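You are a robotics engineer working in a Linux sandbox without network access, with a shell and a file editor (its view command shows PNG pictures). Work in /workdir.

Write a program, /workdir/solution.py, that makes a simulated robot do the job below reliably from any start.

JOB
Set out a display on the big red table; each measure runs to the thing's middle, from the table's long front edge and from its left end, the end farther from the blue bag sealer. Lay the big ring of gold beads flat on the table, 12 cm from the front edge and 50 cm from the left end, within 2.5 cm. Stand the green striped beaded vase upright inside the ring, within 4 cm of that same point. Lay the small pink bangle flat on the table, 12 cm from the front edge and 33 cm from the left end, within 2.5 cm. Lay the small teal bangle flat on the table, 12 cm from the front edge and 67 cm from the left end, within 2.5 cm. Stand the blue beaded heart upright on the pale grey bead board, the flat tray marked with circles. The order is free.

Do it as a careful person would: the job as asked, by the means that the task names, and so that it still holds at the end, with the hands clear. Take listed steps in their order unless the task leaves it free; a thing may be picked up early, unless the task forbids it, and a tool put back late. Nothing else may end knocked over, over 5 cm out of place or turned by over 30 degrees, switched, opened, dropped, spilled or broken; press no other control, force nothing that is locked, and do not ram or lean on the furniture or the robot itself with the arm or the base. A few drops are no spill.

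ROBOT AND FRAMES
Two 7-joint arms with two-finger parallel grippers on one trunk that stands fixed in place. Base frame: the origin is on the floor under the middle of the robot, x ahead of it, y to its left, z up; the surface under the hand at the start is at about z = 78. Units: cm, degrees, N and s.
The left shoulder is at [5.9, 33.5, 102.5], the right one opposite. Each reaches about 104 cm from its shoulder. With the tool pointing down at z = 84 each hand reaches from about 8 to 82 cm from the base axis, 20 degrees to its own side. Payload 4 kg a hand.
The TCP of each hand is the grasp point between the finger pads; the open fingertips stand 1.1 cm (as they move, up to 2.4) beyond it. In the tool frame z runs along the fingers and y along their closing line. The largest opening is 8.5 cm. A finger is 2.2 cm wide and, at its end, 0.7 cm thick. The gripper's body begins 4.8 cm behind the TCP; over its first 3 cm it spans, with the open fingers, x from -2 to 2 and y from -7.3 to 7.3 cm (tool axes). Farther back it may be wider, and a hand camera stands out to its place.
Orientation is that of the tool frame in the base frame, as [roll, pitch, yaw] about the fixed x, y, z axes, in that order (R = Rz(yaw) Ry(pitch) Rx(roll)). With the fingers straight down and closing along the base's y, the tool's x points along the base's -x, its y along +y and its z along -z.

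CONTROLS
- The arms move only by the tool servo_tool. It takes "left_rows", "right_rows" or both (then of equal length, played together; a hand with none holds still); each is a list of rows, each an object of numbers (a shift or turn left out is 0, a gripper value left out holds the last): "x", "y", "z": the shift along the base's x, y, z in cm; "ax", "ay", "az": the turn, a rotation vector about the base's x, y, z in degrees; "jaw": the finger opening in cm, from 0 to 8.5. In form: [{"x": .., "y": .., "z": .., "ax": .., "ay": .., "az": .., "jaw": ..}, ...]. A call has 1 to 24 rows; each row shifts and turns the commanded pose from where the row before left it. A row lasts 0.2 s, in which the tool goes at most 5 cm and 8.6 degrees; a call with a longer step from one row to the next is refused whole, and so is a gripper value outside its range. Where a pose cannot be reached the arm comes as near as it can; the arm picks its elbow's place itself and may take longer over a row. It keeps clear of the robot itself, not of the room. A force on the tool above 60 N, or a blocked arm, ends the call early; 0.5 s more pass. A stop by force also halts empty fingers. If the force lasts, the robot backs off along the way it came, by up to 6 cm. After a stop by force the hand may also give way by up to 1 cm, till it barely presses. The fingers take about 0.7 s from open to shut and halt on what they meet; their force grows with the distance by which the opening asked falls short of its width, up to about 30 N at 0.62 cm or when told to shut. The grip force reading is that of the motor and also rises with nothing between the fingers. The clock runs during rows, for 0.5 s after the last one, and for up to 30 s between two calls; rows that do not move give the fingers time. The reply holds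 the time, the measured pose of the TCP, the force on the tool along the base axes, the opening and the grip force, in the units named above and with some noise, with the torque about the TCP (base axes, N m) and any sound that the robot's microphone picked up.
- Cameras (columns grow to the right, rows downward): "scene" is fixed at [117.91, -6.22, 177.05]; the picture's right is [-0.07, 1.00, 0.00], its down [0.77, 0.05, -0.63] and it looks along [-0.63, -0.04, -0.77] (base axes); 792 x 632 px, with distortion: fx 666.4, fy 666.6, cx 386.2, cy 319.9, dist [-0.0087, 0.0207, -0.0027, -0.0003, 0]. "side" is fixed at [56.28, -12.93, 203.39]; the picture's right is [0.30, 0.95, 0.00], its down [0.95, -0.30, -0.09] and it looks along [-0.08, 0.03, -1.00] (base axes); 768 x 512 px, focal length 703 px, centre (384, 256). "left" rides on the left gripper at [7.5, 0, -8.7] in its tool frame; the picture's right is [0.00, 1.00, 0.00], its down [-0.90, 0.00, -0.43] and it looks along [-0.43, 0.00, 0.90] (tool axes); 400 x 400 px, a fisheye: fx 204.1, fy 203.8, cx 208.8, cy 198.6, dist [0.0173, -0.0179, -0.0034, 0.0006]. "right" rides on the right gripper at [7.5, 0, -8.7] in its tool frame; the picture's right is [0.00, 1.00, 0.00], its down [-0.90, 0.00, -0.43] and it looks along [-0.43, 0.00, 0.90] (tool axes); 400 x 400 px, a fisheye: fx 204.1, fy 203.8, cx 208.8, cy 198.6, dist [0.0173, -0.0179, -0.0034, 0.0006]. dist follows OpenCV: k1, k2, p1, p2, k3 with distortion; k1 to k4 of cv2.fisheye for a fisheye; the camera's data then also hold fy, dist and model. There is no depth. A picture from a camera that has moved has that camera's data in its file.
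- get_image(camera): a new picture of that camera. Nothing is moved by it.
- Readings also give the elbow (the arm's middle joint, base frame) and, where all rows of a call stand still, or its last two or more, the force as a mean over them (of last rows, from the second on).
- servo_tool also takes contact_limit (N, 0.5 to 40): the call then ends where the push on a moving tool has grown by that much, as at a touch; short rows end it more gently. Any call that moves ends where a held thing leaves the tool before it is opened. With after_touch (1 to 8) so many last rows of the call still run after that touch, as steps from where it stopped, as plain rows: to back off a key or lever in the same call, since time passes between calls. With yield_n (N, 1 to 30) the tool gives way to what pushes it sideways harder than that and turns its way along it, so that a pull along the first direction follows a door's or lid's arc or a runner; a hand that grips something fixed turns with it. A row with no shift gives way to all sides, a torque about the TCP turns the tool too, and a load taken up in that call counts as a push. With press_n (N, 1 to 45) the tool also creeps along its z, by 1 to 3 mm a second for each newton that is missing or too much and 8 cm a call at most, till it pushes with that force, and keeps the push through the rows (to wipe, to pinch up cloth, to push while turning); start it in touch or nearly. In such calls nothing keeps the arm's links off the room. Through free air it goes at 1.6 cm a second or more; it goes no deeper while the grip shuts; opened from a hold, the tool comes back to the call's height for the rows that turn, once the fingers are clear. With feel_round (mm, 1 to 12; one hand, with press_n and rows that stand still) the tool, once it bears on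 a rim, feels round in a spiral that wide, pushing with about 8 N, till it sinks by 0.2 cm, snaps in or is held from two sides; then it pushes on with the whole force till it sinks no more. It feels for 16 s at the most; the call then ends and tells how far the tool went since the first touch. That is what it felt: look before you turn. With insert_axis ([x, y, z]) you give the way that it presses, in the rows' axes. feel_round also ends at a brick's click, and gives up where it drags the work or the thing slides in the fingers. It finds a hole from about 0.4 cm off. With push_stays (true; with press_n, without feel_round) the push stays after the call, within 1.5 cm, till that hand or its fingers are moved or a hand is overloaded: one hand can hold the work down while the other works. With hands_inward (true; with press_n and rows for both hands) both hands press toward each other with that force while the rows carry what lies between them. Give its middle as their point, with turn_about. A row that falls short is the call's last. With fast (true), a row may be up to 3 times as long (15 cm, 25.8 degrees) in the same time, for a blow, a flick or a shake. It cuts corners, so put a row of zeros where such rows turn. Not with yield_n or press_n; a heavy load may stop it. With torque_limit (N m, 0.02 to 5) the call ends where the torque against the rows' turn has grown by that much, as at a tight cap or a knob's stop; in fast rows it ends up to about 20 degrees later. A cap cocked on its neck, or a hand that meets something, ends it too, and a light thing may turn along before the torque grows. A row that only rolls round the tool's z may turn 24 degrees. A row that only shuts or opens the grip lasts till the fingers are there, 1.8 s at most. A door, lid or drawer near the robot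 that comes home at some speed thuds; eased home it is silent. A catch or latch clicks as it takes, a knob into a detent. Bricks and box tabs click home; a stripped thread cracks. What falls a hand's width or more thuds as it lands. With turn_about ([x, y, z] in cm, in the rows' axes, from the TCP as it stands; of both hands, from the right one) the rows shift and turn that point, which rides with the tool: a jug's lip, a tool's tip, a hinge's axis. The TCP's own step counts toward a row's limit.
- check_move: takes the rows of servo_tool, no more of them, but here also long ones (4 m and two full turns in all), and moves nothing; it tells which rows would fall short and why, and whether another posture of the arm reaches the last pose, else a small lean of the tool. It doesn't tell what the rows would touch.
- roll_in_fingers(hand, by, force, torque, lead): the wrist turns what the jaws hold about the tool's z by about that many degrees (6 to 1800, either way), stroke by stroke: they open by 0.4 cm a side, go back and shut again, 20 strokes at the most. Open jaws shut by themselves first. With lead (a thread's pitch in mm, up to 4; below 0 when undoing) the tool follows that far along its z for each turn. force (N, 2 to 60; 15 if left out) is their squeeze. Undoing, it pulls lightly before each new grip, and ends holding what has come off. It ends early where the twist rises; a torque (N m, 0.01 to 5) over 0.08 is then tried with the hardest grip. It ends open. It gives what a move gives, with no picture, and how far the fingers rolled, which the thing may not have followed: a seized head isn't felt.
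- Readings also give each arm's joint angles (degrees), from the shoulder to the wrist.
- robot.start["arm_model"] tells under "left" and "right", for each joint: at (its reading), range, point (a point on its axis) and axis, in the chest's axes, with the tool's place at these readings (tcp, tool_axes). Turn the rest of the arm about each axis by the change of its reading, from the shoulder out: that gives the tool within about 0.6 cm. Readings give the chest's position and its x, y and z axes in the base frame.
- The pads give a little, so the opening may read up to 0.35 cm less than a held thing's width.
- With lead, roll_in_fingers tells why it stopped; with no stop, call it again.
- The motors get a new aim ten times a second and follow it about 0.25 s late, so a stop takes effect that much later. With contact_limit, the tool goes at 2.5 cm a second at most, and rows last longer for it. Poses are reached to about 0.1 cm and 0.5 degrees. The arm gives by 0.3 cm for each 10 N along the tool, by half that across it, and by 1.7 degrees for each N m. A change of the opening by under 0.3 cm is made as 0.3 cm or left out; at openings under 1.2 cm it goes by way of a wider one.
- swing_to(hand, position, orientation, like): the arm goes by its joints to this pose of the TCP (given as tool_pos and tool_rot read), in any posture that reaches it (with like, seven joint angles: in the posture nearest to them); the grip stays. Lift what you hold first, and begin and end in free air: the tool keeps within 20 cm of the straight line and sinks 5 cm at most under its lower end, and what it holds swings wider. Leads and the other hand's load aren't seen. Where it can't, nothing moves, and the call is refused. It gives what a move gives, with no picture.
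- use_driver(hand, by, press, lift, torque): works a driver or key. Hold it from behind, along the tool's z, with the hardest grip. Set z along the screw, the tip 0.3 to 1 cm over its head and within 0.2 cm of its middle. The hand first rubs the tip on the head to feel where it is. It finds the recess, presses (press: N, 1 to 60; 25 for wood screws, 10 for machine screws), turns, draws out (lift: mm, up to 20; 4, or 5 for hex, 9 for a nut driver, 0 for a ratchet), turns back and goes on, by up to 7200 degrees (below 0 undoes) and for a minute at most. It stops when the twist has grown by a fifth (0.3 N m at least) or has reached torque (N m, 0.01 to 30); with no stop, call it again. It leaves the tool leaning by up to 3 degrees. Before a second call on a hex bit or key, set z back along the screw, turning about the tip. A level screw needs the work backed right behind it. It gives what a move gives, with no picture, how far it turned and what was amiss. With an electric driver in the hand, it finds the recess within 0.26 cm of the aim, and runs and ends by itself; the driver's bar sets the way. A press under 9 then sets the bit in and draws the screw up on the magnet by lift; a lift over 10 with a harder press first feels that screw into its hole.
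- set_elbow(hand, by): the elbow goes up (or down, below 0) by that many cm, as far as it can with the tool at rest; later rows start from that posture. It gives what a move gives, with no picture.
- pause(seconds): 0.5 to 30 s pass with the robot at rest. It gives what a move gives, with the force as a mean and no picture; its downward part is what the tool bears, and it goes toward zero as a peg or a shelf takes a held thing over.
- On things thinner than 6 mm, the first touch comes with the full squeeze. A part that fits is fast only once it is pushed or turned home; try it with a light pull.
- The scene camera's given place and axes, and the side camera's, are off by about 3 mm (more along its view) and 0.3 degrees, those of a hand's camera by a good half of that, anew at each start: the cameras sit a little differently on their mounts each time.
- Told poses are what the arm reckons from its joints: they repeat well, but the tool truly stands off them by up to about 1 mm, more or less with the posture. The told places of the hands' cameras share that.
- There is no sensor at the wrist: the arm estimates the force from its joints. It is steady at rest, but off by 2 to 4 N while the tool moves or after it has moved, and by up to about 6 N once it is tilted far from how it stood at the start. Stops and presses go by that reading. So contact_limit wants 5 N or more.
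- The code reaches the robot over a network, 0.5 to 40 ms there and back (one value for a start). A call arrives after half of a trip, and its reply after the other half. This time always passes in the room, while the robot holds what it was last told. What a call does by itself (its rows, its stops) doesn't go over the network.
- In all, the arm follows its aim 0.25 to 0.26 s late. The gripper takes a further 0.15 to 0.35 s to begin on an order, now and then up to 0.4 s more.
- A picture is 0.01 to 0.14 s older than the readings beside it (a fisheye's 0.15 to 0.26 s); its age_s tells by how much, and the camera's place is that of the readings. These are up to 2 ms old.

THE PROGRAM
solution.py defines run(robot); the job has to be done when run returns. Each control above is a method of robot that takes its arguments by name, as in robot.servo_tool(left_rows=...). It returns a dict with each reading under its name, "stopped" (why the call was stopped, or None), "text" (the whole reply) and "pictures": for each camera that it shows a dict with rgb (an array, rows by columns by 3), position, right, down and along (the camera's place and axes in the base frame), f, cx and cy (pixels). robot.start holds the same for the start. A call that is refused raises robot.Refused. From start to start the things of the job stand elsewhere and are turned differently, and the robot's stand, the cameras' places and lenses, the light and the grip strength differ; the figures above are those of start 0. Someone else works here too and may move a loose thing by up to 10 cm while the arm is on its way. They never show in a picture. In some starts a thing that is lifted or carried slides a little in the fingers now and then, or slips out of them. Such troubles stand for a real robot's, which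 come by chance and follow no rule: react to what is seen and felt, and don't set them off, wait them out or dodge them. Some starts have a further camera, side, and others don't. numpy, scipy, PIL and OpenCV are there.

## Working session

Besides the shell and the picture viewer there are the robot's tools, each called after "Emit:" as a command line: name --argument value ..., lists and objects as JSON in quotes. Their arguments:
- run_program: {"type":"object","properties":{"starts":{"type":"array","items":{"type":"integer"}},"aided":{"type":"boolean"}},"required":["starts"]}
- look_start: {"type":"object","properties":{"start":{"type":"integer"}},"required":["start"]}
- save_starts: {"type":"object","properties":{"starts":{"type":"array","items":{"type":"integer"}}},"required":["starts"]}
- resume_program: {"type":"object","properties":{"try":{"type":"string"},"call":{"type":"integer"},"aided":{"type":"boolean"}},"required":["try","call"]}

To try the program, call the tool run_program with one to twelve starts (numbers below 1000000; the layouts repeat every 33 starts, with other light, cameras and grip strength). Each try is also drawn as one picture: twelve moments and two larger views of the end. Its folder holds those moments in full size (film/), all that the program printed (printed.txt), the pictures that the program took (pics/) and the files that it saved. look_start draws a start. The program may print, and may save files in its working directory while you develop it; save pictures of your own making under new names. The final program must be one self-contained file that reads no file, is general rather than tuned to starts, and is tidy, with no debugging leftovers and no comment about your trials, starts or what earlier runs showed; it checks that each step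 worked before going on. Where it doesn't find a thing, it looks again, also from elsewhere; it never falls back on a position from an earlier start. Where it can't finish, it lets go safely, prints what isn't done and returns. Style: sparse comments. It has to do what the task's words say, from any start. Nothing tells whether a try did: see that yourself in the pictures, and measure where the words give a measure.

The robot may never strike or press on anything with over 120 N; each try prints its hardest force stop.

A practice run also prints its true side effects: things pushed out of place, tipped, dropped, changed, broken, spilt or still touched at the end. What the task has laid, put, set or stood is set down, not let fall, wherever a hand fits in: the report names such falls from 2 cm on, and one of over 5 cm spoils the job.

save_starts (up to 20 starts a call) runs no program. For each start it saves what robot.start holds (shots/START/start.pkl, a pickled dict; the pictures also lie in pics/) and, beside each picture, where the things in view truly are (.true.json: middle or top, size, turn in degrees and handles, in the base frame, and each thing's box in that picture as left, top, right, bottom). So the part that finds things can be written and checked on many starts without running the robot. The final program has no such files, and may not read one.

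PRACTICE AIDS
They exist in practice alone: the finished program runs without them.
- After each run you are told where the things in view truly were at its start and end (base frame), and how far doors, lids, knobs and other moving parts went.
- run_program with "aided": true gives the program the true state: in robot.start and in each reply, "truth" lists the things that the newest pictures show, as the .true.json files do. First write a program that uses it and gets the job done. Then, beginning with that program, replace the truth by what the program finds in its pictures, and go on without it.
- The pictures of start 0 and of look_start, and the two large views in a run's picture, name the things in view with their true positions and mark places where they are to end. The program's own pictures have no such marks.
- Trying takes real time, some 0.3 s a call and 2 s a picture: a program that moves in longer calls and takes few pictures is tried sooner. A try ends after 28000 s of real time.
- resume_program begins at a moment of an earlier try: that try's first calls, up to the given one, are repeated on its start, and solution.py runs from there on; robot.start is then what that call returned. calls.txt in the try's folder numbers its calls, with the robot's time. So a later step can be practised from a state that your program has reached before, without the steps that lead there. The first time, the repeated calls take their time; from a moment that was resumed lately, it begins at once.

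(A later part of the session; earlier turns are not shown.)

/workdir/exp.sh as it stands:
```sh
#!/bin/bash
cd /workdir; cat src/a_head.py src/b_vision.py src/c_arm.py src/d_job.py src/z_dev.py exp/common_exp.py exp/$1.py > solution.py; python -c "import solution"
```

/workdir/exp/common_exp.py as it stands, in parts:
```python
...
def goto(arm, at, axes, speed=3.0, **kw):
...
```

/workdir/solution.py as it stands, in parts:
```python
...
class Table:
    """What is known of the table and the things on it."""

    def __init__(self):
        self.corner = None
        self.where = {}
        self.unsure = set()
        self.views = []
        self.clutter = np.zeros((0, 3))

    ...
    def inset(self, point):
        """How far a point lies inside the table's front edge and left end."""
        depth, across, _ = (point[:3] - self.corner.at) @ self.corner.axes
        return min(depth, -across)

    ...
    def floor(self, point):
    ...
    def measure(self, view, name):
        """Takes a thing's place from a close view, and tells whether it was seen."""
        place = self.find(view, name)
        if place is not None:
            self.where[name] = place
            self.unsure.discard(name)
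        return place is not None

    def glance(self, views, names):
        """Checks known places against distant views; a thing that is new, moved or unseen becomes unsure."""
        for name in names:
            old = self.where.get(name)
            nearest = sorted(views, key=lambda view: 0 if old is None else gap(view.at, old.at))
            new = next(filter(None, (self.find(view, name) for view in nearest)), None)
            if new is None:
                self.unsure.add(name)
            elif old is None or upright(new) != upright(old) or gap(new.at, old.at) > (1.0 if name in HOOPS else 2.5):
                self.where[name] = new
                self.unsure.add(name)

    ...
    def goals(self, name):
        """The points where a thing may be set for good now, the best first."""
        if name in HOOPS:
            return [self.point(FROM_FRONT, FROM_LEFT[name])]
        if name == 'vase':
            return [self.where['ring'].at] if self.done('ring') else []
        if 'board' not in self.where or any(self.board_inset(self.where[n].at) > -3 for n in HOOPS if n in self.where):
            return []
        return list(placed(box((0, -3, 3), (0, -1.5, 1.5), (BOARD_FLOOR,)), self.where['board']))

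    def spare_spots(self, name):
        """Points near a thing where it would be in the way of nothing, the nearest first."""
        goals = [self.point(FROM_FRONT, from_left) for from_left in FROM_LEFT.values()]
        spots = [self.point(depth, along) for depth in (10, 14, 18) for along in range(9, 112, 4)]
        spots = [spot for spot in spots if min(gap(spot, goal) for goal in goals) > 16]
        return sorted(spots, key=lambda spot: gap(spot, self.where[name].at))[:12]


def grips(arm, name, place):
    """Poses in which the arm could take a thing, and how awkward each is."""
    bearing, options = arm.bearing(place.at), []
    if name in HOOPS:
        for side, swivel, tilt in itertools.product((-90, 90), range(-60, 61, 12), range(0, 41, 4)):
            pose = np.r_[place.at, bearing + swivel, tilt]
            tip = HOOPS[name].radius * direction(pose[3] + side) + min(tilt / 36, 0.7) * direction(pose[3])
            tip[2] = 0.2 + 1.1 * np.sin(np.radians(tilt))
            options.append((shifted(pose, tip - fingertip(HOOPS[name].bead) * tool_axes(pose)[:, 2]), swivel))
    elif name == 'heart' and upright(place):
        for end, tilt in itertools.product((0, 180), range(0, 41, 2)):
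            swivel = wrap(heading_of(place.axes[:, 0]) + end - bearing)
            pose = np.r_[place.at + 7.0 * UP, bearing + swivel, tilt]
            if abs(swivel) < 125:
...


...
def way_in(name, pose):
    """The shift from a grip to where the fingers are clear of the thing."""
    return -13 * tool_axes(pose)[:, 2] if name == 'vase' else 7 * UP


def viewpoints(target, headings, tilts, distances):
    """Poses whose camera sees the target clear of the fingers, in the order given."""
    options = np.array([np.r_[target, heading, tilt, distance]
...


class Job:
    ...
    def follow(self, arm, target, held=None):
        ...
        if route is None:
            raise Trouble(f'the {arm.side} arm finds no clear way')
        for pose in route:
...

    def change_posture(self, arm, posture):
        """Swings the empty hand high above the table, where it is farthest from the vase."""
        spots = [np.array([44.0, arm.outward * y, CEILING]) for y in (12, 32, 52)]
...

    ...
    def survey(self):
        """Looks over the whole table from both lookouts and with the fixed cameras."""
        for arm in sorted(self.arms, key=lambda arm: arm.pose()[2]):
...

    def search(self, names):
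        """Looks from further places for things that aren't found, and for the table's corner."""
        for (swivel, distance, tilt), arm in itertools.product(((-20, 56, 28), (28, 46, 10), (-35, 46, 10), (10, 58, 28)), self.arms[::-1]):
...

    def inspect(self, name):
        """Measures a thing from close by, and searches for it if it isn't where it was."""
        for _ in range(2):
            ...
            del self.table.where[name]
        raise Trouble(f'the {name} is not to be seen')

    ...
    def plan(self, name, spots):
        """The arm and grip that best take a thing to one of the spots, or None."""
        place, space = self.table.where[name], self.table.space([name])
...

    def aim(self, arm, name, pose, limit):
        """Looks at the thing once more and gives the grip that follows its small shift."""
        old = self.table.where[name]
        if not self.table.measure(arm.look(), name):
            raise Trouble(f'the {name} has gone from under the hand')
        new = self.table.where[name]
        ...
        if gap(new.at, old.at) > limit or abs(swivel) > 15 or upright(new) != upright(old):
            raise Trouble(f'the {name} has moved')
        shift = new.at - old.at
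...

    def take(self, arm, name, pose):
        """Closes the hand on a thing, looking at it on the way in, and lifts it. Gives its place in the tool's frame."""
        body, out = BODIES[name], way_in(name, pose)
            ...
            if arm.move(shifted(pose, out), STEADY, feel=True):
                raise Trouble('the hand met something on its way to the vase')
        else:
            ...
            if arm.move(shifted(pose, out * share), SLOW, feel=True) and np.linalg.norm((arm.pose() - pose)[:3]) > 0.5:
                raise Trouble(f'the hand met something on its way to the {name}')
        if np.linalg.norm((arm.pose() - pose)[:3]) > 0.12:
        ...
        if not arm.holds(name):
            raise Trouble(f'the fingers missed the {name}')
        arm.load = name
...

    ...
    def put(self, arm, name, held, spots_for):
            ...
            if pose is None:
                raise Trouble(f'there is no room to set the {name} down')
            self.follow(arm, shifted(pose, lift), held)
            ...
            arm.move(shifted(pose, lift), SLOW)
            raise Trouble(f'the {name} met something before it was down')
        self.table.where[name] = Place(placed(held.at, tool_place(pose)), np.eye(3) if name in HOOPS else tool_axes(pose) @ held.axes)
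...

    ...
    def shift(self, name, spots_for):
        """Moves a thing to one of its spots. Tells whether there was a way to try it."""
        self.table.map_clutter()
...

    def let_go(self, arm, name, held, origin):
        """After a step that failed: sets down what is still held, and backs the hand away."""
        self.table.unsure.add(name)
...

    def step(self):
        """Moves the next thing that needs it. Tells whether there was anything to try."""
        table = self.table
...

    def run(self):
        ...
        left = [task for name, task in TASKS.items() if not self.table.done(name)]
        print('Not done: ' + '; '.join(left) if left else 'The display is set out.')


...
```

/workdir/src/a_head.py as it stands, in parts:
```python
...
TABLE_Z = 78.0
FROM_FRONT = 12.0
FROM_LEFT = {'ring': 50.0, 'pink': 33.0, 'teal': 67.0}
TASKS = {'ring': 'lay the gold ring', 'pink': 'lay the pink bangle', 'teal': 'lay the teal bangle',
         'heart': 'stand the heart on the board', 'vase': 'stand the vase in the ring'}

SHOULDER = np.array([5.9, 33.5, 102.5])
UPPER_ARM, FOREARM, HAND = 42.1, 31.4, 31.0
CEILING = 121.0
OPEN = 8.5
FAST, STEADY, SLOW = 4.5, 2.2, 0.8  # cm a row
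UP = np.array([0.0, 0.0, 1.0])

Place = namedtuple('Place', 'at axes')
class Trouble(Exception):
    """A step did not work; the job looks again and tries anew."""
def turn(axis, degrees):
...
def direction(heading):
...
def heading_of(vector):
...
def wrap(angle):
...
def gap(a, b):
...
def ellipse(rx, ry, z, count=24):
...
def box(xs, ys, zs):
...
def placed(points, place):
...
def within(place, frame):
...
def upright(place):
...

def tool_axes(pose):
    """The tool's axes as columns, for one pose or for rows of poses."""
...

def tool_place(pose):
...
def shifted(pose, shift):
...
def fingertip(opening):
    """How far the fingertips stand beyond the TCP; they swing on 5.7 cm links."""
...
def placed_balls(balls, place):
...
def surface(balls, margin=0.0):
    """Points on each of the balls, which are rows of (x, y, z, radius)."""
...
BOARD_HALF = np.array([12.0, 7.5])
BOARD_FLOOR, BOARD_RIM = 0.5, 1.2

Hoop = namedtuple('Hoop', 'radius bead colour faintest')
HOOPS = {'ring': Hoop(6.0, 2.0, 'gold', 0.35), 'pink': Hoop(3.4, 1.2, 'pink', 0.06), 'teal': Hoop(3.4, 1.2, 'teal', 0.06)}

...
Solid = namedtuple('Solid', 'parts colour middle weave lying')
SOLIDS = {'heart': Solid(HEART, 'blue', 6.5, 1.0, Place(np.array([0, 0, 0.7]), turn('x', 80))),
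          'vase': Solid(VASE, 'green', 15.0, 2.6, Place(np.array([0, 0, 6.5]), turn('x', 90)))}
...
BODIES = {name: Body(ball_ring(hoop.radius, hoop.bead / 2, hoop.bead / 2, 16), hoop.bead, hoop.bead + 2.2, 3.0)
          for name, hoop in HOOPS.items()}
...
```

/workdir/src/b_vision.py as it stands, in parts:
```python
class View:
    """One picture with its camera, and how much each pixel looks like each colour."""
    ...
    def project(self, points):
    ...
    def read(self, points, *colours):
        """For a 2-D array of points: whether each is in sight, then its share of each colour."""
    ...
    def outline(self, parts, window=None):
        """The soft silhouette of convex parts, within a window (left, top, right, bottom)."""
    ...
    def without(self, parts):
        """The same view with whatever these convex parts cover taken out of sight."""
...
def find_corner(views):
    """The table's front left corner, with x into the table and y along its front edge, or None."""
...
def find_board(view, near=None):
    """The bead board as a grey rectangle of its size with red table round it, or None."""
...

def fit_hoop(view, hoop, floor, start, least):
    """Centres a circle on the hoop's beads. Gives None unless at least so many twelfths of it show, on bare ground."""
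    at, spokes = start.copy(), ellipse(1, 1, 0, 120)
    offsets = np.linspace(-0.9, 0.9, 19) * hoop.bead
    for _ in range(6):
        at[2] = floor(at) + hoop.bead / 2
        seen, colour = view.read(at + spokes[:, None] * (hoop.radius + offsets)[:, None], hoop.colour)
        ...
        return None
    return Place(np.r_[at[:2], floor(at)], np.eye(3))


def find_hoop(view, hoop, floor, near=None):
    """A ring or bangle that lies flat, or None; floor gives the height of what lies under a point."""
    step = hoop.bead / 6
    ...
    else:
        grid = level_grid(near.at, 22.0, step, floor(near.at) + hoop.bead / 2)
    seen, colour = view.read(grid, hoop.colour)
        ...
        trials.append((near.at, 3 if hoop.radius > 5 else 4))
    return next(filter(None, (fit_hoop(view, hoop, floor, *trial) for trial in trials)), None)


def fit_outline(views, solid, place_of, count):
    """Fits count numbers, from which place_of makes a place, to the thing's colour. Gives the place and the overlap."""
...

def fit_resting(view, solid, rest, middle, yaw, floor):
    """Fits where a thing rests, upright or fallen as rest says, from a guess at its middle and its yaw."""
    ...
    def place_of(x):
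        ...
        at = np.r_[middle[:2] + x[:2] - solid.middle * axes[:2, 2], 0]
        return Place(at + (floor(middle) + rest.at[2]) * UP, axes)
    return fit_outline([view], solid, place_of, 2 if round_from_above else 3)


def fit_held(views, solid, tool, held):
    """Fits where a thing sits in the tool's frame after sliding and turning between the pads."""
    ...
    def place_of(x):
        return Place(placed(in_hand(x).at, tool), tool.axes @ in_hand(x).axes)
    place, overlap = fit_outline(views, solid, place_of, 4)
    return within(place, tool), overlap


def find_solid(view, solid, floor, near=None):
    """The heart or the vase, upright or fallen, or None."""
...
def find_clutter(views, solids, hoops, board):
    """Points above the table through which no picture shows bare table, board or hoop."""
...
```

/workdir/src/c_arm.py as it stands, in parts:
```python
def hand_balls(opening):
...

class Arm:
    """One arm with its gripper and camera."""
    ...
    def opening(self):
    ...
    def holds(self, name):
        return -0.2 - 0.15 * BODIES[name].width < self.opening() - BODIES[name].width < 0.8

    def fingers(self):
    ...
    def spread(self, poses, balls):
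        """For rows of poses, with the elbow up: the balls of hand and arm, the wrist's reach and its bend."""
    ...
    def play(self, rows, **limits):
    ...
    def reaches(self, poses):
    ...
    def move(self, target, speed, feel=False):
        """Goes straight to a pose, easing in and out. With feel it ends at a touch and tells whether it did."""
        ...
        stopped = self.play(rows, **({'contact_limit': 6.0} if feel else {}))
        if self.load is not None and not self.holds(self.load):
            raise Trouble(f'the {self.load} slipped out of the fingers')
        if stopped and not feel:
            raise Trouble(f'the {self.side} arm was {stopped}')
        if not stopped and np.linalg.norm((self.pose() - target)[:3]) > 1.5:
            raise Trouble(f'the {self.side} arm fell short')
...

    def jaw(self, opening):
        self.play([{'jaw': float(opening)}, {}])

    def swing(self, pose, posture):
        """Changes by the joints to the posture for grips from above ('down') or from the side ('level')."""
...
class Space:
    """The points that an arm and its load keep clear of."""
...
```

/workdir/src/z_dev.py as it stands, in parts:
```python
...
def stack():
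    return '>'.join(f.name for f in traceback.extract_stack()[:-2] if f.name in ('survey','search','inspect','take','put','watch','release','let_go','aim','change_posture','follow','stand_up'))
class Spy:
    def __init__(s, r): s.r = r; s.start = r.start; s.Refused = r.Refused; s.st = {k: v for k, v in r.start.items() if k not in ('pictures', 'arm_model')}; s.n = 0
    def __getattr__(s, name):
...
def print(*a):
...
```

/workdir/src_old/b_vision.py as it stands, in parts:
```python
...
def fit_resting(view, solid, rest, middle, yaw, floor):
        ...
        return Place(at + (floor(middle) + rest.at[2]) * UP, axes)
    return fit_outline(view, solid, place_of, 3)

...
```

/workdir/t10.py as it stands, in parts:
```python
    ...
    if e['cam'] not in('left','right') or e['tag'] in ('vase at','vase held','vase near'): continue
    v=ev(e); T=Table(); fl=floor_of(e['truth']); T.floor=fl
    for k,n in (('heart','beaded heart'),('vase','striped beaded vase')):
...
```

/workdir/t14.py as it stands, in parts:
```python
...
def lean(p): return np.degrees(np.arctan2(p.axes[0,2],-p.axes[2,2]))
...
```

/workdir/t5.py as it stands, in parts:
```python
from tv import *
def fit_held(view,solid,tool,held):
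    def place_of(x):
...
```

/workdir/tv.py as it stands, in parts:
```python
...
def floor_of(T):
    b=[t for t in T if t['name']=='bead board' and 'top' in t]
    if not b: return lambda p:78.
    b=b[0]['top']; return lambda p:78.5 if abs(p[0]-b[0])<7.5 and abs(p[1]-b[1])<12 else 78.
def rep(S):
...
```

```bash
cd /workdir && cp -r src src_v2 && cat > src/d_job.py <<'EOF'
class Table:
    """What is known of the table and the things on it."""

    def __init__(self):
        self.corner = None
        self.where = {}
        self.unsure = set()
        self.views = []
        self.clutter = np.zeros((0, 3))

    def point(self, from_front, from_left):
        return placed(np.array([from_front, -from_left, 0.0]), self.corner)

    def inset(self, point):
        """How far a point lies inside the table's front edge and left end."""
        depth, across, _ = (point[:3] - self.corner.at) @ self.corner.axes
        return min(depth, -across)

    def board_inset(self, point):
        board = self.where.get('board')
        return -np.inf if board is None else (BOARD_HALF - np.abs((point[:3] - board.at) @ board.axes)[:2]).min()

    def ground(self, point):
        """The point of the table or of the board that lies under a point."""
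        return np.r_[point[:2], TABLE_Z + (BOARD_FLOOR if self.board_inset(point) > 0 else 0.0)]

    def balls(self, names):
        return [placed_balls(BODIES[name].balls, self.where[name]) for name in names if name in self.where]

    def shapes(self, names, margin):
        return [part for balls in self.balls(names) for part in surface(balls, margin)]

    def rim(self):
        return [placed(BOARD_OUTLINE, self.where['board'])] if 'board' in self.where else []

    def find(self, view, name):
        near = self.where.get(name)
        others = [other for other in SOLIDS if other != name and other in self.where]
        view = view.without([placed(part, self.where[other]) for other in others for part in SOLIDS[other].parts])
        if name == 'board':
            return find_board(view, near)
        if name in HOOPS:
            return find_hoop(view, HOOPS[name], self.ground, near)
        return find_solid(view, SOLIDS[name], self.ground, near)

    def measure(self, view, name):
        """Takes a thing's place from a close view, and tells whether it was seen."""
        place = self.find(view, name)
        if place is not None:
            self.where[name] = place
            self.unsure.discard(name)
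        return place is not None

    def glance(self, views, names):
        """Checks known places against distant views; a thing that is new, moved or unseen becomes unsure."""
        for name in names:
            old = self.where.get(name)
            nearest = sorted(views, key=lambda view: 0 if old is None else gap(view.at, old.at))
            new = next(filter(None, (self.find(view, name) for view in nearest)), None)
            if new is None:
                self.unsure.add(name)
            elif old is None or upright(new) != upright(old) or gap(new.at, old.at) > (1.0 if name in HOOPS else 2.5):
                self.where[name] = new
                self.unsure.add(name)

    def map_clutter(self):
        discs = [placed(ellipse(hoop.radius + hoop.bead, hoop.radius + hoop.bead, hoop.bead / 2), self.where[name])
                 for name, hoop in HOOPS.items() if name in self.where]
        board = [(points[:, None] + ellipse(0.7, 0.7, 0, 8)).reshape(-1, 3) for points in self.rim()]
        points = find_clutter(self.views, self.shapes(SOLIDS, 1.5), discs, board)
        for balls in self.balls(BODIES):
            points = points[(np.linalg.norm(points[:, None] - balls[:, :3], axis=2) - balls[:, 3]).min(1) > 2.5]
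        self.clutter = points[np.array([self.board_inset(point) < -1 for point in points], bool)]

    def space(self, ignore=None, more=()):
        return Space([self.clutter, *self.rim(), *self.shapes(set(BODIES) - {ignore}, 0.0), *more])

    def done(self, name):
        place = self.where.get(name)
        if place is None or self.corner is None or not upright(place):
            return False
        if name == 'heart':
            return self.board_inset(place.at) > 3
        if name == 'vase':
            return self.done('ring') and gap(place.at, self.where['ring'].at) < 2.2
        return gap(place.at, self.point(FROM_FRONT, FROM_LEFT[name])) < 1.4

    def goals(self, name):
        """The points where a thing may be set for good now, the best first."""
        if name in HOOPS:
            return [self.point(FROM_FRONT, FROM_LEFT[name])]
        if name == 'vase':
            return [self.where['ring'].at] if self.done('ring') else []
        if 'board' not in self.where or any(self.board_inset(self.where[n].at) > -3 for n in HOOPS if n in self.where):
            return []
        return list(placed(box((0, -3, 3), (0, -1.5, 1.5), (BOARD_FLOOR,)), self.where['board']))

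    def spare_spots(self, name):
        """Points near a thing where it would be in the way of nothing, the nearest first."""
        goals = [self.point(FROM_FRONT, from_left) for from_left in FROM_LEFT.values()]
        spots = [self.point(depth, along) for depth in (11, 15, 19) for along in range(10, 111, 4)]
        spots = [spot for spot in spots if min(gap(spot, goal) for goal in goals) > 16]
        return sorted(spots, key=lambda spot: gap(spot, self.where[name].at))


def fingertips_at(point, heading, tilt, width):
    """The pose in which the fingertips, closed to a width, end just above a point of the ground."""
    pose = np.r_[point + (0.2 + 1.1 * abs(np.sin(np.radians(tilt)))) * UP, heading, tilt]
    return shifted(pose, -fingertip(width) * tool_axes(pose)[:, 2])


def grips(arm, name, place, ground):
    """Poses in which the arm could take a thing, and how awkward each is."""
    bearing, poses = arm.bearing(place.at), []
    usual = bearing - SIDEWAYS * arm.outward * (name == 'vase')
    if name in HOOPS:
        for side, heading, tilt in itertools.product((-90, 90), usual + np.arange(-60, 61, 12), range(0, 41, 4)):
            bead = place.at + HOOPS[name].radius * direction(heading + side) + min(tilt / 36, 0.7) * direction(heading)
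            poses.append(fingertips_at(ground(bead), heading, tilt, HOOPS[name].bead))
    elif name == 'heart' and upright(place):
        for end, tilt in itertools.product((0, 180), range(0, 41, 2)):
            pose = np.r_[place.at + 7.0 * UP, usual + wrap(heading_of(place.axes[:, 0]) + end - usual), tilt]
            poses.append(shifted(pose, -0.9 * tool_axes(pose)[:, 2]))
    elif name == 'heart':  # fallen, it fits between the fingers only at its point
        heading = usual + wrap(heading_of(place.axes[:, 2]) - usual)
        for tilt in range(-24, 33, 4):
            poses.append(fingertips_at(ground(placed((1.5 + tilt / 50) * UP, place)), heading, tilt, 6.5))
    elif upright(place):
        poses = [np.r_[place.at + 25.7 * UP, usual - arm.outward * swivel, 90] for swivel in (0, -10, 10, 20)]
    poses = np.array([pose for pose in poses if abs(pose[3] - usual) < 165]).reshape(-1, 5)
    return poses, 0.3 * np.minimum(np.abs(poses[:, 4]), 45) + ((poses[:, 3] - usual) / 25) ** 2


def settings(arm, name, grip, held, spots):
    """Poses that set a held thing on one of the spots, and how awkward each is."""
    tilt, middle, extra = lean(held), held.at, 0.0
    usual, swivels = (SIDEWAYS, (0, -10, 10, 20)) if name == 'vase' else (0, range(-72, 73, 12))
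    if name == 'heart' and tilt > 50:  # a fallen heart is tipped up only once it lies straight ahead of the arm
        swivels, extra = (0,), max(tilt - 62, 0)
        if tilt > 70 or abs(grip[3] - arm.bearing(grip)) > 25:
            solid = SOLIDS[name]
            tilt, middle, extra = grip[4], placed(solid.middle * UP, held), 40.0
            spots = [spot + placed(solid.middle * UP, solid.lying)[2] * UP for spot in spots if gap(spot, arm.shoulder) < 58]
    options = list(itertools.product(spots, swivels))
    poses = np.array([np.r_[spot, arm.bearing(spot) - arm.outward * (usual + swivel), tilt] for spot, swivel in options])
    poses = poses.reshape(-1, 5)
    poses[:, :3] -= tool_axes(poses) @ middle
    return poses, np.array([extra + gap(spot, spots[0]) + (swivel / 25) ** 2 for spot, swivel in options])


def way_out(name, pose):
    """The shift from a grip to where the fingers are clear of the thing."""
    return 7 * UP if pose[4] < 50 else -(13 if name == 'vase' else 7) * direction(pose[3])


def viewpoints(target, headings, tilts, distances):
    """Poses whose camera sees the target clear of the fingers, in the order given."""
    options = np.array([np.r_[target, heading, tilt, distance]
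                        for heading, distance, tilt in itertools.product(headings, distances, tilts)])
    axes = tool_axes(options)
    options[:, :3] -= axes[..., 2] * options[:, 5:] + 5 * axes[..., 0]
    return options[options[:, 2] <= CEILING, :5]


class Job:
    def __init__(self, robot):
        self.robot = robot
        self.troubles = (Trouble, robot.Refused)
        readings = dict(robot.start)
        self.arms = [Arm(robot, side, readings) for side in ('left', 'right')]
        self.table = Table()
        self.tries = Counter()
        self.searches = Counter()
        self.failed_grips = {name: [] for name in TASKS}
        self.set_aside = set()

    def other(self, arm):
        return self.arms[arm is self.arms[0]]

    def follow(self, arm, target):
        """Takes the hand and its load to a pose by a way that is clear and in reach; a load is kept low."""
        other, load, balls = self.other(arm), arm.load, hand_balls(arm.opening())
        centres, radii, _, _ = other.spread(other.pose()[None], hand_balls(other.opening()))
        space = self.table.space(load and load.name, [surface(np.c_[centres[0], radii], 1.0)])
        if load is None:
            routes = space.routes(arm, target, balls, 0.0, lambda pose: pose[0] > 30)
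        else:
            balls = np.vstack([balls, placed_balls(BODIES[load.name].balls, load.held)])
            routes = space.routes(arm, target, balls, 25.0, lambda pose: self.table.inset(load.place(pose).at) > 8)
        route = next((route for route in routes if not route or arm.reaches(route)), None)
        if route is None:
            raise Trouble(f'the {arm.side} arm finds no clear way')
        for pose in route:
            arm.move(pose, FAST if load is None else STEADY)

    def change_posture(self, arm, posture):
        """Swings the empty hand high above the table, where it is farthest from the vase."""
        vase = self.table.where.get('vase')
        spots = [np.array([44.0, arm.outward * y, CEILING]) for y in (12, 32, 52)]
        spot = max(spots, key=lambda at: 0 if vase is None else min(gap(at, vase.at), 26))
        poses = {'down': np.r_[spot, arm.bearing(spot), 8],
                 'level': np.r_[spot, arm.bearing(spot) - SIDEWAYS * arm.outward, 90]}
        self.follow(arm, poses[arm.posture])
        arm.swing(poses[posture], posture)

    def travel(self, arm, target):
        """Takes an empty hand to a pose, with the other one out of the way."""
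        if target is not arm.lookout:
            self.travel(self.other(arm), self.other(arm).lookout)
        if arm.posture is None:
            arm.move(shifted(arm.pose(), (arm.lookout - arm.pose())[2] * UP), FAST)
            arm.swing(arm.lookout, 'down')
        posture = 'level' if target[4] > 75 else 'down'
        if posture != arm.posture:
            self.change_posture(arm, posture)
        if np.abs(arm.pose() - target).max() > 1.0:
            self.follow(arm, target)

    def look(self, arm):
        self.table.views.append(arm.look())
        return self.table.views[-1]

    def survey(self):
        """Looks over the whole table from both lookouts and with the fixed cameras."""
        table = self.table
        for arm in sorted(self.arms, key=lambda arm: arm.pose()[2]):
            self.travel(arm, arm.lookout)
            arm.jaw(OPEN)
        table.views = []
        table.glance([self.look(arm) for arm in self.arms], THINGS)
        table.corner = table.corner or find_corner(table.views)
        self.search(THINGS)
        for camera in ('scene', 'side'):
            if camera in self.robot.start['pictures']:
                table.views.append(View(self.robot.get_image(camera=camera)['pictures'][camera]))
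        table.map_clutter()

    def search(self, names):
        """Looks from further places for things that aren't found, and for the table's corner."""
        table = self.table
        names = [name for name in names if name not in table.where and self.searches[name] < 4]
        self.searches.update(names)
        stations = ((-20, 56, 28), (28, 46, 10), (-35, 46, 10), (10, 58, 28))
        for (swivel, distance, tilt), arm in itertools.product(stations, self.arms[::-1]):
            names = [name for name in names if name not in table.where]
            if not names and table.corner is not None:
                return
            at = arm.shoulder + distance * direction(swivel * arm.outward)
            self.travel(arm, np.r_[at[:2], CEILING - 1, swivel * arm.outward, tilt])
            table.glance([self.look(arm)], names)
            table.corner = table.corner or find_corner([view for view in table.views if view.fisheye])

    def look_closely(self, name, swivels):
        """Takes the handier camera close to a thing, from a side that one of the swivels gives."""
        place, vase = self.table.where[name], self.table.where.get('vase')
        target, tilts, distances = placed(3 * UP, place), (5, 15, 28, 40), (20, 27, 34)
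        if name == 'vase' and upright(place):
            target, distances = placed(30 * UP, place), (11, 14)
        elif name == 'ring' and vase is not None and gap(vase.at, place.at) < 6:
            tilts = (50, 40)
        space, options = self.table.space(), []
        for arm in self.arms:
            poses = viewpoints(target, arm.bearing(target) + np.array(swivels), tilts, distances)
            costs = space.cost(arm, poses, hand_balls(OPEN)) + np.arange(len(poses)) + gap(arm.shoulder, target)
            costs += 5 * (gap(arm.pose(), arm.lookout) < 1)
            options += [(cost, arm, pose) for cost, pose in zip(costs, poses) if cost < np.inf]
        if options:
            _, arm, pose = min(options, key=lambda option: option[0])
            self.travel(arm, pose)
        return bool(options) and self.table.measure(self.look(arm), name)

    def inspect(self, name):
        """Measures a thing from close by, and searches for it if it isn't where it was."""
        for _ in range(2):
            self.search([name])
            if name not in self.table.where:
                break
            if self.look_closely(name, (0, -30, 30)) or self.look_closely(name, (-50, 50)):
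                return
            del self.table.where[name]
        raise Trouble(f'the {name} is not to be seen')

    def best_setting(self, space, arm, name, grip, held, spots):
        poses, costs = settings(arm, name, grip, held, spots)
        if not len(poses):
            return np.inf, None
        hand = hand_balls(BODIES[name].jaw)
        load = placed_balls(BODIES[name].balls * (1, 1, 1, 0 if name == 'vase' else 1), held)
        costs += space.cost(arm, poses, np.vstack([hand, load]))
        costs += space.cost(arm, np.array([shifted(pose, way_out(name, pose)) for pose in poses]), hand)
        return costs.min(), poses[costs.argmin()] if costs.min() < np.inf else None

    def plan(self, name, spots):
        """The arm and grip that best take a thing to one of the spots, or None."""
        place, space = self.table.where[name], self.table.space(name)
        hand, best = hand_balls(BODIES[name].jaw), (np.inf, None)
        for arm in self.arms:
            poses, costs = grips(arm, name, place, self.table.ground)
            if not len(poses):
                continue
            costs += space.cost(arm, poses, hand)
            costs += space.cost(arm, np.array([shifted(pose, way_out(name, pose)) for pose in poses]), hand)
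            for failed_arm, failed in self.failed_grips[name]:
                costs += 8 * (failed_arm is arm) * (np.abs(poses - failed) < (2, 2, 2, 8, 3)).all(1)
            for i in np.argsort(costs):
                if costs[i] >= best[0]:
                    break
                held = within(place, tool_place(poses[i]))
                cost = costs[i] + self.best_setting(space, arm, name, poses[i], held, spots)[0]
                if cost < best[0]:
                    best = cost, (arm, poses[i])
        return best[1]

    def aim(self, arm, name, pose, limit):
        """Looks at the thing once more and gives the grip that follows its small shift."""
        old = self.table.where[name]
        if not self.table.measure(arm.look(), name):
            raise Trouble(f'the {name} has gone from under the hand')
        new = self.table.where[name]
        swivel = (heading_of(new.axes[:, 0]) - heading_of(old.axes[:, 0]) + 90) % 180 - 90
        if gap(new.at, old.at) > limit or abs(swivel) > 15 or upright(new) != upright(old):
            raise Trouble(f'the {name} has moved')
        shift = (new.at - old.at) * (1, 1, 0)
        if name == 'vase':  # seen from the side, its distance is less sure than it was from above
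            shift = tool_axes(pose)[:, 1] * (shift @ tool_axes(pose)[:, 1])
            self.table.where[name] = Place(old.at + shift, old.axes)
        return np.r_[old.at + shift + turn('z', swivel) @ (pose[:3] - old.at), pose[3] + swivel, pose[4]]

    def take(self, arm, name, pose):
        """Closes the hand on a thing, looking at it on the way in, and lifts it."""
        body, out = BODIES[name], way_out(name, pose)
        if name == 'vase':
            self.travel(arm, shifted(pose, out + 12 * UP))
            self.aim(arm, name, pose, 4.0)
            if arm.move(shifted(pose, out), STEADY, feel=True):
                raise Trouble('the hand met something on its way to the vase')
        else:
            self.travel(arm, shifted(pose, out))
            arm.jaw(body.jaw)
        for before, after, limit in ((1.0, 0.5, 2.5), (0.5, 0.0, 1.2)):
            pose = self.aim(arm, name, pose, limit)
            arm.settle(shifted(pose, out * before))
            if arm.move(shifted(pose, out * after), SLOW, feel=True) and arm.distance(pose) > 0.5:
                raise Trouble(f'the hand met something on its way to the {name}')
        arm.settle(pose)
        if name != 'vase':
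            self.aim(arm, name, pose, 0.9)
        arm.jaw(0)
        if not arm.holds(name):
            raise Trouble(f'the fingers missed the {name}')
        held = within(self.table.where[name], arm.tool())
        if name in SOLIDS:
            held = Place(held.at * (1, 0, 1), held.axes)
        arm.load = Load(name, arm.pose(), held, arm.look() if name in SOLIDS else None)
        self.table.unsure.add(name)
        arm.move(shifted(arm.pose(), body.lift * UP), SLOW)

    def watch(self, arm):
        """Checks how a held heart or vase sits in the fingers, and whether the place that it goes to has moved."""
        load, view = arm.load, arm.look()
        self.table.where[load.name] = load.place(arm.pose())
        if load.name == 'vase':
            then, now = (fit_held(view, SOLIDS['vase'], tool_place(pose), load.held)
                         for view, pose in ((load.view, load.grip), (view, arm.pose())))
            spin = now.axes @ then.axes.T
            held = Place(now.at + spin @ (load.held.at - then.at), spin @ load.held.axes)
            print('watch', held.at - load.held.at, lean(held) - lean(load.held))
            arm.load = load._replace(held=held)
        self.table.glance([view, self.other(arm).look().without(arm.fingers())], [SUPPORTS[load.name]])

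    def hover(self, arm, spots_for):
        """Carries the load to just above the best of its spots, and gives the pose that sets it there."""
        name, grip, held, _ = arm.load
        pose = self.best_setting(self.table.space(name), arm, name, grip, held, spots_for(name))[1]
        if pose is None:
            raise Trouble(f'there is no room to set the {name} down')
        self.follow(arm, shifted(pose, BODIES[name].lift * UP))
        return pose

    def put(self, arm, spots_for):
        """Carries the load to one of its spots, sets it down and draws the hand back."""
        name, pose = arm.load.name, self.hover(arm, spots_for)
        if name in SOLIDS:
            self.watch(arm)
            pose = self.hover(arm, spots_for)
        above = shifted(pose, BODIES[name].lift * UP)
        arm.settle(above)
        touched = arm.move(shifted(pose, (0.0 if name in HOOPS else -0.5) * UP), SLOW, feel=True)
        if touched and arm.pose()[2] > pose[2] + (2.0 if name == 'heart' else 1.2):
            arm.move(above, SLOW)
            raise Trouble(f'the {name} met something before it was down')
        self.table.where[name] = arm.load.place(pose)
        self.release(arm, name)

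    def release(self, arm, name):
        arm.load = None
        if name in SOLIDS:
            arm.jaw(min(arm.opening() + 0.7, OPEN))
        arm.jaw(BODIES[name].jaw)
        arm.move(shifted(arm.pose(), way_out(name, arm.pose())), STEADY)

    def let_go(self, arm, name, origin):
        """After a step that failed: sets down what is still held, and backs the hand away."""
        self.table.unsure.add(name)
        if arm.load and arm.holds(name):
            try:
                return self.put(arm, lambda _: [origin] + self.table.spare_spots(name))
            except self.troubles as trouble:
                print(trouble)
        if arm.load:
            self.table.where[name] = arm.load.place(arm.pose())
        if arm.load and arm.holds(name):
            arm.move(shifted(arm.pose(), -25 * UP), SLOW, feel=True)
        if arm.load or arm.pose()[2] < origin[2] + (27 if name == 'vase' else 13):
            self.release(arm, name)

    def shift(self, name, spots_for):
        """Moves a thing to one of its spots. Tells whether there was a way to try it."""
        self.table.map_clutter()
        plan = self.plan(name, spots_for(name))
        if plan is None:
            return False
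        arm, pose = plan
        self.tries[name] += 1
        origin = self.table.ground(self.table.where[name].at)
        try:
            self.take(arm, name, pose)
            self.put(arm, spots_for)
        except self.troubles as trouble:
            print(trouble)
            self.failed_grips[name].append(plan)
            self.let_go(arm, name, origin)
        else:
            self.inspect(name)
        return True

    def step(self):
        """Moves the next thing that needs it. Tells whether there was anything to try."""
        table = self.table

        def to_do():
            return [name for name in TASKS if name in table.where and not table.done(name) and self.tries[name] < 8]

        names = to_do()
        for name in names:
            if SUPPORTS.get(name) in table.unsure & set(table.where):
                self.inspect(SUPPORTS[name])
            if table.goals(name) or not upright(table.where[name]):
                self.inspect(name)
                if table.done(name) or self.shift(name, table.goals if upright(table.where[name]) else table.spare_spots):
                    return True
        for name in reversed(names):
            if name not in self.set_aside:
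                self.set_aside.add(name)
                self.inspect(name)
                if self.shift(name, table.spare_spots):
                    return True
        for name in [name for name in THINGS if name in table.unsure and name in table.where]:
            self.inspect(name)
        return not set(to_do()) <= set(names)

    def run(self):
        for _ in range(24):
            try:
                self.survey()
                if self.table.corner is None or not self.step():
                    break
            except self.troubles as trouble:
                print(trouble)
        for arm in self.arms:
            try:
                self.travel(arm, arm.lookout)
            except self.troubles as trouble:
                print(trouble)
        left = [task for name, task in TASKS.items() if not self.table.done(name)]
        print('Not done: ' + '; '.join(left) if left else 'The display is set out.')


def run(robot):
    Job(robot).run()
EOF
python - <<'EOF'
s=open('/workdir/src/a_head.py').read()
s=s.replace("""
SHOULDER =""","""SUPPORTS = {'heart': 'board', 'vase': 'ring'}
THINGS = ('vase', 'heart', 'board', 'ring', 'pink', 'teal')

SHOULDER =""",1)
s=s.replace("OPEN = 8.5\n","OPEN = 8.5\nSIDEWAYS = 55  # how far inward a level hand points from its arm\n")
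s=s.replace('''def tool_axes(pose):''','''def lean(held):
    """The tool's tilt at which a thing, given in the tool's frame, is upright."""
    return np.degrees(np.arctan2(held.axes[0, 2], -held.axes[2, 2]))


def tool_axes(pose):''')
s=s.replace("BOARD_FLOOR, BOARD_RIM = 0.5, 1.2\n","""BOARD_FLOOR, BOARD_RIM = 0.5, 1.2
BOARD_OUTLINE = np.vstack([box(np.linspace(-1, 1, 49), (-1, 1), (1,)), box((-1, 1), np.linspace(-1, 1, 31), (1,))])
BOARD_OUTLINE *= (*BOARD_HALF, BOARD_RIM)
""")
s=s.replace("turn('x', 80)","turn('x', 81)")
open('/workdir/src/a_head.py','w').write(s)

s=open('/workdir/src/b_vision.py').read()
s=s.replace("def fit_hoop(view, hoop, floor, start, least)","def fit_hoop(view, hoop, ground, start, least)")
s=s.replace("at[2] = floor(at) + hoop.bead / 2","at = ground(at) + hoop.bead / 2 * UP").replace("at, spokes = start.copy(), ","at, spokes = start, ")
s=s.replace("Place(np.r_[at[:2], floor(at)], np.eye(3))","Place(ground(at), np.eye(3))")
s=s.replace("def find_hoop(view, hoop, floor, near=None)","def find_hoop(view, hoop, ground, near=None)").replace("floor gives the height of what lies under a point","ground gives what lies under a point")
s=s.replace("floor(near.at) + hoop.bead / 2","ground(near.at)[2] + hoop.bead / 2").replace("fit_hoop(view, hoop, floor, *trial)","fit_hoop(view, hoop, ground, *trial)")
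s=s.replace("def fit_resting(view, solid, rest, middle, yaw, floor)","def fit_resting(view, solid, rest, middle, yaw, ground)").replace("(floor(middle) + rest.at[2]) * UP","(ground(middle)[2] + rest.at[2]) * UP")
s=s.replace("def find_solid(view, solid, floor,","def find_solid(view, solid, ground,").replace("middle, yaw, floor)","middle, yaw, ground)")
a=s.index('def fit_outline'); b=s.index('def fit_resting')
s=s[:a]+'''def fit_outline(view, solid, place_of, count):
    """Fits count numbers, from which place_of makes a place, to the thing's colour. Gives the place and the overlap."""
    x, steps, overlap = np.zeros(count), np.eye(count), 0.0
    scale = view.focal[0] / np.linalg.norm(placed(solid.middle * UP, place_of(x)) - view.at)
    disc = cv2.getStructuringElement(cv2.MORPH_ELLIPSE, (int(min(solid.weave * scale, 31)) | 1,) * 2)
    closed = cv2.morphologyEx(view.colours[solid.colour] * view.free, cv2.MORPH_CLOSE, disc)
    shown = np.maximum(closed, ndimage.binary_erosion(ndimage.binary_fill_holes(closed > 0.5)))

    def drawn(values, window):
        place = place_of(values)
        return view.outline([placed(part, place) for part in solid.parts], window).ravel()

    for step in (0.8, 0.8, 0.5, 0.4, 0.3, 0.2, 0.15, 0.15, 0.15):
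        pixels = view.project(placed(np.vstack(solid.parts), place_of(x)))
        window = np.clip([pixels.min(0) - 2.5 * scale, pixels.max(0) + 2.5 * scale], 0, view.size).astype(int).ravel()
        if (window[2:] - window[:2]).min() < 6:
            return place_of(x), 0.0
        area = np.s_[window[1]:window[3], window[0]:window[2]]
        weight = view.free[area].ravel() / scale
        model, target = drawn(x, window) * weight, shown[area].ravel() * weight
        slope = np.array([drawn(x + step * d, window) - drawn(x - step * d, window) for d in steps]) * weight / (2 * step)
        overlap = np.minimum(model, target).sum() / (np.maximum(model, target).sum() + 1.0)
        x += np.clip(np.linalg.solve(slope @ slope.T + 0.02 * steps, slope @ (target - model)), -2, 2)
    return place_of(x), overlap


'''+s[b:]
s=s.replace("return fit_outline([view], solid","return fit_outline(view, solid").replace("def fit_held(views,","def fit_held(view,")
s=s.replace("""    place, overlap = fit_outline(views, solid, place_of, 4)
    return within(place, tool), overlap""","""    return within(fit_outline(view, solid, place_of, 4)[0], tool)""")
open('/workdir/src/b_vision.py','w').write(s)

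s=open('/workdir/src/c_arm.py').read()
s=s.replace('''class Arm:''','''class Load(namedtuple('Load', 'name grip held view')):
    """A thing in the hand: the pose that took it, its place in the tool's frame, and how it looked then."""

    def place(self, pose):
        tool = tool_place(pose)
        return Place(placed(self.held.at, tool), np.eye(3) if self.name in HOOPS else tool.axes @ self.held.axes)


class Arm:''')
s=s.replace('''        return -0.2 - 0.15 * BODIES[name].width < self.opening() - BODIES[name].width < 0.8
''','''        return 0.7 * BODIES[name].width < self.opening() < min(1.6 * BODIES[name].width, OPEN - 0.2)

    def distance(self, pose):
        return np.linalg.norm((self.pose() - pose)[:3])
''')
s=s.replace('''        if self.load is not None and not self.holds(self.load):
            raise Trouble(f'the {self.load} slipped out of the fingers')''','''        if self.load and not self.holds(self.load.name):
            raise Trouble(f'the {self.load.name} slipped out of the fingers')''')
s=s.replace("if not stopped and np.linalg.norm((self.pose() - target)[:3]) > 1.5:","if not stopped and self.distance(target) > 1.5:")
s=s.replace('''    def jaw(self, opening):
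        self.play([{'jaw': float(opening)}, {}])
''','''    def settle(self, target):
        if self.distance(target) > 0.12 or np.abs(self.pose() - target)[3:].max() > 1.0:
            self.move(target, SLOW, feel=True)

    def jaw(self, opening):
        if opening == 0 or abs(opening - self.opening()) > 0.2:
            self.play([{'jaw': float(opening)}, {}])
''')
open('/workdir/src/c_arm.py','w').write(s)
s=open('/workdir/common.py').read()
s=open('/workdir/tv.py').read()
s=s.replace("return lambda p:78.\n","return lambda p:np.r_[p[:2],78.]\n").replace("return lambda p:78.5 if abs(p[0]-b[0])<7.5 and abs(p[1]-b[1])<12 else 78.","return lambda p:np.r_[p[:2],78.5 if abs(p[0]-b[0])<7.5 and abs(p[1]-b[1])<12 else 78.]")
open('/workdir/tv.py','w').write(s)
s=open('/workdir/src/z_dev.py').read()
s=s.replace("'follow','stand_up'","'follow'")
open('/workdir/src/z_dev.py','w').write(s)
EOF
sed -i 's/T.floor=fl/T.ground=fl/' t10.py
cat > exp/e3.py <<'EOF'
_run=run
def run(robot):
    robot.start['pictures']={'scene':0}
    r=Spy(robot); arm=Arm(r,'left',dict(robot.start)); p=np.r_[48,32,100,0,5.]; goto(arm,p[:3],tool_axes(p))
    robot.start.update({k:v for k,v in arm.readings.items() if k!='pictures'})
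    _run(robot)
EOF
./exp.sh e3
```

```text
(no output)
```

Emit:
resume_program --try "runs/009_start47" --call 30 --aided true

```text
start 47: the program ran to its end; ended at 421 s after 230 calls; force stops 0; side effects: none; picture: runs/012_start47/film.png
truly, at the start (base frame, cm): bead ring middle [58.0, -15.9, 79.0], turned -15.0 degrees; threading table front edge top [52.5, -4.0, 78.0], turned -90.0 degrees; striped beaded vase middle [52.4, -57.7, 93.4], turned 151.0 degrees; bead bangle middle [75.2, 5.0, 79.1], turned -90.0 degrees; bead bangle middle [75.7, -5.0, 79.1], turned -90.0 degrees; beaded heart middle [47.0, 43.8, 83.4], turned 179.0 degrees; bead board top [75.2, 0.0, 78.5], turned -90.0 degrees; jar lid middle [72.2, -23.5, 87.4], turned -90.0 degrees; beaded duck middle [68.1, 26.5, 81.7], turned -110.0 degrees; thread spool middle [72.2, 19.0, 80.2], turned -90.0 degrees; screw-top jar middle [72.2, -23.5, 82.9], turned -90.0 degrees; bead cup middle [72.2, 35.0, 81.8], turned -90.0 degrees
truly, at the end (base frame, cm): bead ring middle [51.5, 10.2, 79.0], turned 5.0 degrees; threading table front edge top [52.5, -4.0, 78.0], turned -90.0 degrees; striped beaded vase middle [51.5, 10.1, 93.4], turned -138.0 degrees; bead bangle middle [51.9, 27.3, 78.6], turned -63.0 degrees; bead bangle middle [52.2, -6.7, 78.6], turned -150.0 degrees; beaded heart middle [75.1, -0.4, 83.9], turned 26.0 degrees; bead board top [75.2, 0.0, 78.5], turned -90.0 degrees; jar lid middle [72.2, -23.5, 87.4], turned -90.0 degrees; bag sealer time dial middle [72.1, -33.5, 83.2], turned to 0.0 degrees (shut 0.0, open 180.0); beaded duck middle [68.1, 26.5, 81.7], turned -110.0 degrees
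truly, parts that move: counting scale tare button slides from 0 (shut) to 2 (open) mm: -0 at the start, -0 to -0 on the way, -0 at the end; bag sealer time dial turns from 0 (shut) to 180 (open) degrees: 0 at the start, 0 to 0 on the way, 0 at the end; bag sealer power switch turns from -28 (shut) to 28 (open) degrees: -28 at the start, -28 to -28 on the way, -28 at the end; bag sealer arm turns from -13 (shut) to 0 (open) degrees: -13 at the start, -13 to -13 on the way, -13 at the end
The display is set out.
```

```bash
cd /workdir && python events.py runs/012_* | cut -c1-230; grep -h "PRINT\|PLAN\|check\|REFUSED" runs/012_*/out.txt | cut -c1-150; grep "servo\|swing" runs/012_start47/out.txt | grep "put\|take" | sed -n '38,66p' | cut -d' ' -f1,3- | cut -c1-150
```

```text
== runs/012_start47
12 84.6 take r bead ring [ 58.  -15.9  79. ] -> [ 57.4 -16.2  79. ] yaw -15.0 -20.0 tilt 0 0 tcp [ 55.8 -10.5  80.5] [ 55.8 -10.5  80.5] o 1.96 rel [-0.6  0.1  0. ]
51 186.2 take l beaded heart [48.7 32.2 80.6] -> [48.7 31.7 80.6] yaw -117.0 -112.0 tilt 82 81 tcp [45.3 33.5 80.2] [45.3 33.5 80.3] o 7.24 rel [ 0.2  0.5 -0. ]
54 194.3 put>follow l beaded heart [48.8 31.7 86. ] -> [59.2 13.1 87.3] yaw -113.0 -117.0 tilt 81 61 tcp [45.4 33.5 85.8] [56.3 15.2 85.7] o 7.15 rel [ 0.  0. -0.]
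55 199.7 put>follow l beaded heart [59.2 13.1 87.3] -> [ 58.7 -16.5  88.9] yaw -117.0 -125.0 tilt 61 31 tcp [56.3 15.2 85.7] [ 57.1 -14.7  85.7] o 7.15 rel [ 0.1 -0.  -0. ]
56 205.0 put>follow l beaded heart [ 58.7 -16.5  88.9] -> [ 58.  -45.2  89.8] yaw -125.0 -136.0 tilt 31 1 tcp [ 57.1 -14.7  85.7] [ 58.  -44.6  85.7] o 7.15 rel [0.1 0.1 0. ]
   PLAN ring ('right', array([ 55.87, -10.35,  80.59,  18.61,   0.  ])) 0.1s
   PLAN pink None 0.5s
   PLAN teal ('right', array([72.92, -2.92, 81.31, 46.18, 16.  ])) 0.1s
   PLAN pink None 0.5s
   PLAN heart ('left', array([ 45.76,  33.85,  80.24, -29.81, -24.  ])) 0.0s
   PLAN pink ('left', array([ 72.92,   2.05,  81.31, -34.6 ,  16.  ])) 0.1s
   PLAN heart ('right', array([  58.08,  -44.94,   85.82, -134.91,   24.  ])) 0.0s
   PLAN vase ('right', array([ 52.1 , -57.63, 103.7 ,  27.42,  90.  ])) 0.0s
PRINT watch [-0.01  0.01  0.14] -0.2857066225871847
PRINT The display is set out.
104 l t=216 [ 54.03 -38.75  79.48 -56.2   57.  ] o 8.53 F [1.7, 2.2, 0.1] q [58, 67, 5, 70, 8, -14, -12] put>release 
120 l t=237 [ 72.94   2.1   88.3  -34.51  16.  ] o 8.53 F [-0.4, 2.0, 1.2] q [30, 57, 19, 49, -23, 62, 21] take>follow 
121 l t=239 [ 72.95   2.12  88.3  -34.57  15.9 ] o 3.44 F [-0.2, 1.7, 1.6] q [31, 57, 21, 49, -24, 62, 22] take 
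123 l t=241 [ 72.96   2.03  84.87 -34.57  15.9 ] o 3.44 F [1.1, 2.6, 1.8] q [31, 58, 20, 52, -24, 58, 23] take 
125 l t=244 [ 72.94   2.14  81.32 -34.61  16.1 ] o 3.44 F [0.8, 0.8, 0.8] q [30, 60, 19, 54, -25, 53, 24] take 
127 l t=246 [ 72.94   2.14  81.33 -34.61  16.1 ] o 1.2 F [0.9, 0.7, 1.0] q [30, 60, 19, 54, -25, 53, 24] take 
128 l t=248 [ 72.93   2.2   84.31 -34.57  15.9 ] o 1.2 F [-0.8, 1.8, -1.0] q [31, 59, 20, 52, -24, 57, 23] take 
130 l t=253 [51.26 24.05 83.86 -7.94 16.1 ] o 1.2 F [1.9, 2.7, 0.7] q [28, 29, 23, 118, -30, 21, 24] put>follow 
131 l t=256 [51.21 24.08 80.89 -7.49 16.5 ] o 1.2 F [1.3, 2.4, 4.7] q [23, 32, 16, 120, -33, 14, 28] put 
132 l t=257 [51.23 24.07 80.8  -7.49 16.5 ] o 3.44 F [1.4, 2.0, 2.0] q [23, 32, 16, 120, -34, 14, 28] put>release 
133 l t=259 [51.19 24.03 87.81 -7.44 16.5 ] o 3.44 F [1.5, -0.6, -1.0] q [35, 25, 30, 116, -26, 27, 21] put>release 
147 r t=274 [ 53.9  -39.95  98.92 -73.7   19.7 ] o 8.53 F [0.9, -0.3, -0.2] q [29, 26, 37, 92, 4, 60, -71] take>follow 
148 r t=278 [  58.1   -44.98   99.05 -135.04   24.  ] o 8.53 F [0.0, 0.0, 0.2] q [15, 50, 48, 54, -12, 97, -113] take>follow 
149 r t=280 [  58.1   -44.9    92.83 -134.94   24.  ] o 8.53 F [-0.9, -1.6, 0.1] q [16, 53, 46, 61, -14, 88, -114] take>follow 
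151 r t=281 [  58.28  -44.95   92.89 -135.54   23.8 ] o 8.53 F [-1.2, -1.8, -1.1] q [16, 53, 47, 61, -14, 88, -114] take 
152 r t=284 [  58.28  -44.98   89.26 -135.44   24.  ] o 8.53 F [-0.8, -0.3, 0.6] q [16, 55, 46, 63, -15, 84, -114] take 
154 r t=286 [  58.21  -44.87   85.86 -135.44   24.  ] o 8.53 F [-0.2, -1.9, 0.2] q [17, 58, 45, 66, -16, 80, -115] take 
156 r t=288 [  58.23  -44.86   85.88 -135.48   24.  ] o 5.32 F [-0.5, -2.0, 3.1] q [17, 58, 45, 66, -16, 81, -115] take 
158 r t=290 [  58.27  -44.87   88.29 -135.48   24.  ] o 5.32 F [0.3, -0.9, -2.9] q [16, 56, 45, 64, -15, 83, -115] take 
160 r t=292 [  58.28  -44.88   88.93 -135.48   24.1 ] o 5.32 F [0.0, -0.4, -2.7] q [17, 56, 46, 64, -15, 84, -115] put>follow 
161 r t=296 [ 55.76 -31.44  88.94 -95.4   24.2 ] o 5.32 F [1.8, -0.3, -1.4] q [39, 45, 42, 86, -5, 63, -98] put>follow 
162 r t=301 [ 53.34 -17.9   88.9  -55.12  23.8 ] o 5.32 F [0.3, -0.8, -0.7] q [54, 37, 34, 97, 5, 47, -85] put>follow 
163 r t=306 [ 63.92  -9.26  88.92 -14.72  24.  ] o 5.32 F [-0.9, -1.1, -1.0] q [40, 40, 17, 84, 9, 39, -50] put>follow 
164 r t=310 [74.73 -0.65 88.93 25.82 23.9 ] o 5.32 F [0.6, -1.0, -0.7] q [22, 54, -8, 56, 8, 47, -3] put>follow 
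168 r t=312 [74.57 -0.72 88.84 25.26 24.2 ] o 5.32 F [-0.2, -0.8, -1.3] q [22, 53, -7, 57, 8, 46, -4] put>follow 
169 r t=314 [74.67 -0.64 86.4  25.26 24.3 ] o 5.32 F [-1.0, -0.2, 1.7] q [22, 55, -7, 58, 8, 43, -5] put stopped in row 8 (right hand): the force on t
170 r t=315 [74.67 -0.64 86.4  25.26 24.3 ] o 6.01 F [-1.2, -0.2, 1.5] q [22, 55, -7, 58, 8, 43, -5] put>release 
171 r t=317 [74.67 -0.64 86.41 25.26 24.3 ] o 8.53 F [-1.1, -0.2, 1.6] q [22, 55, -7, 58, 8, 43, -5] put>release 
172 r t=319 [74.72 -0.61 93.42 25.26 24.3 ] o 8.53 F [-0.2, 0.3, -1.3] q [22, 51, -7, 52, 8, 52, -4] put>release 
```

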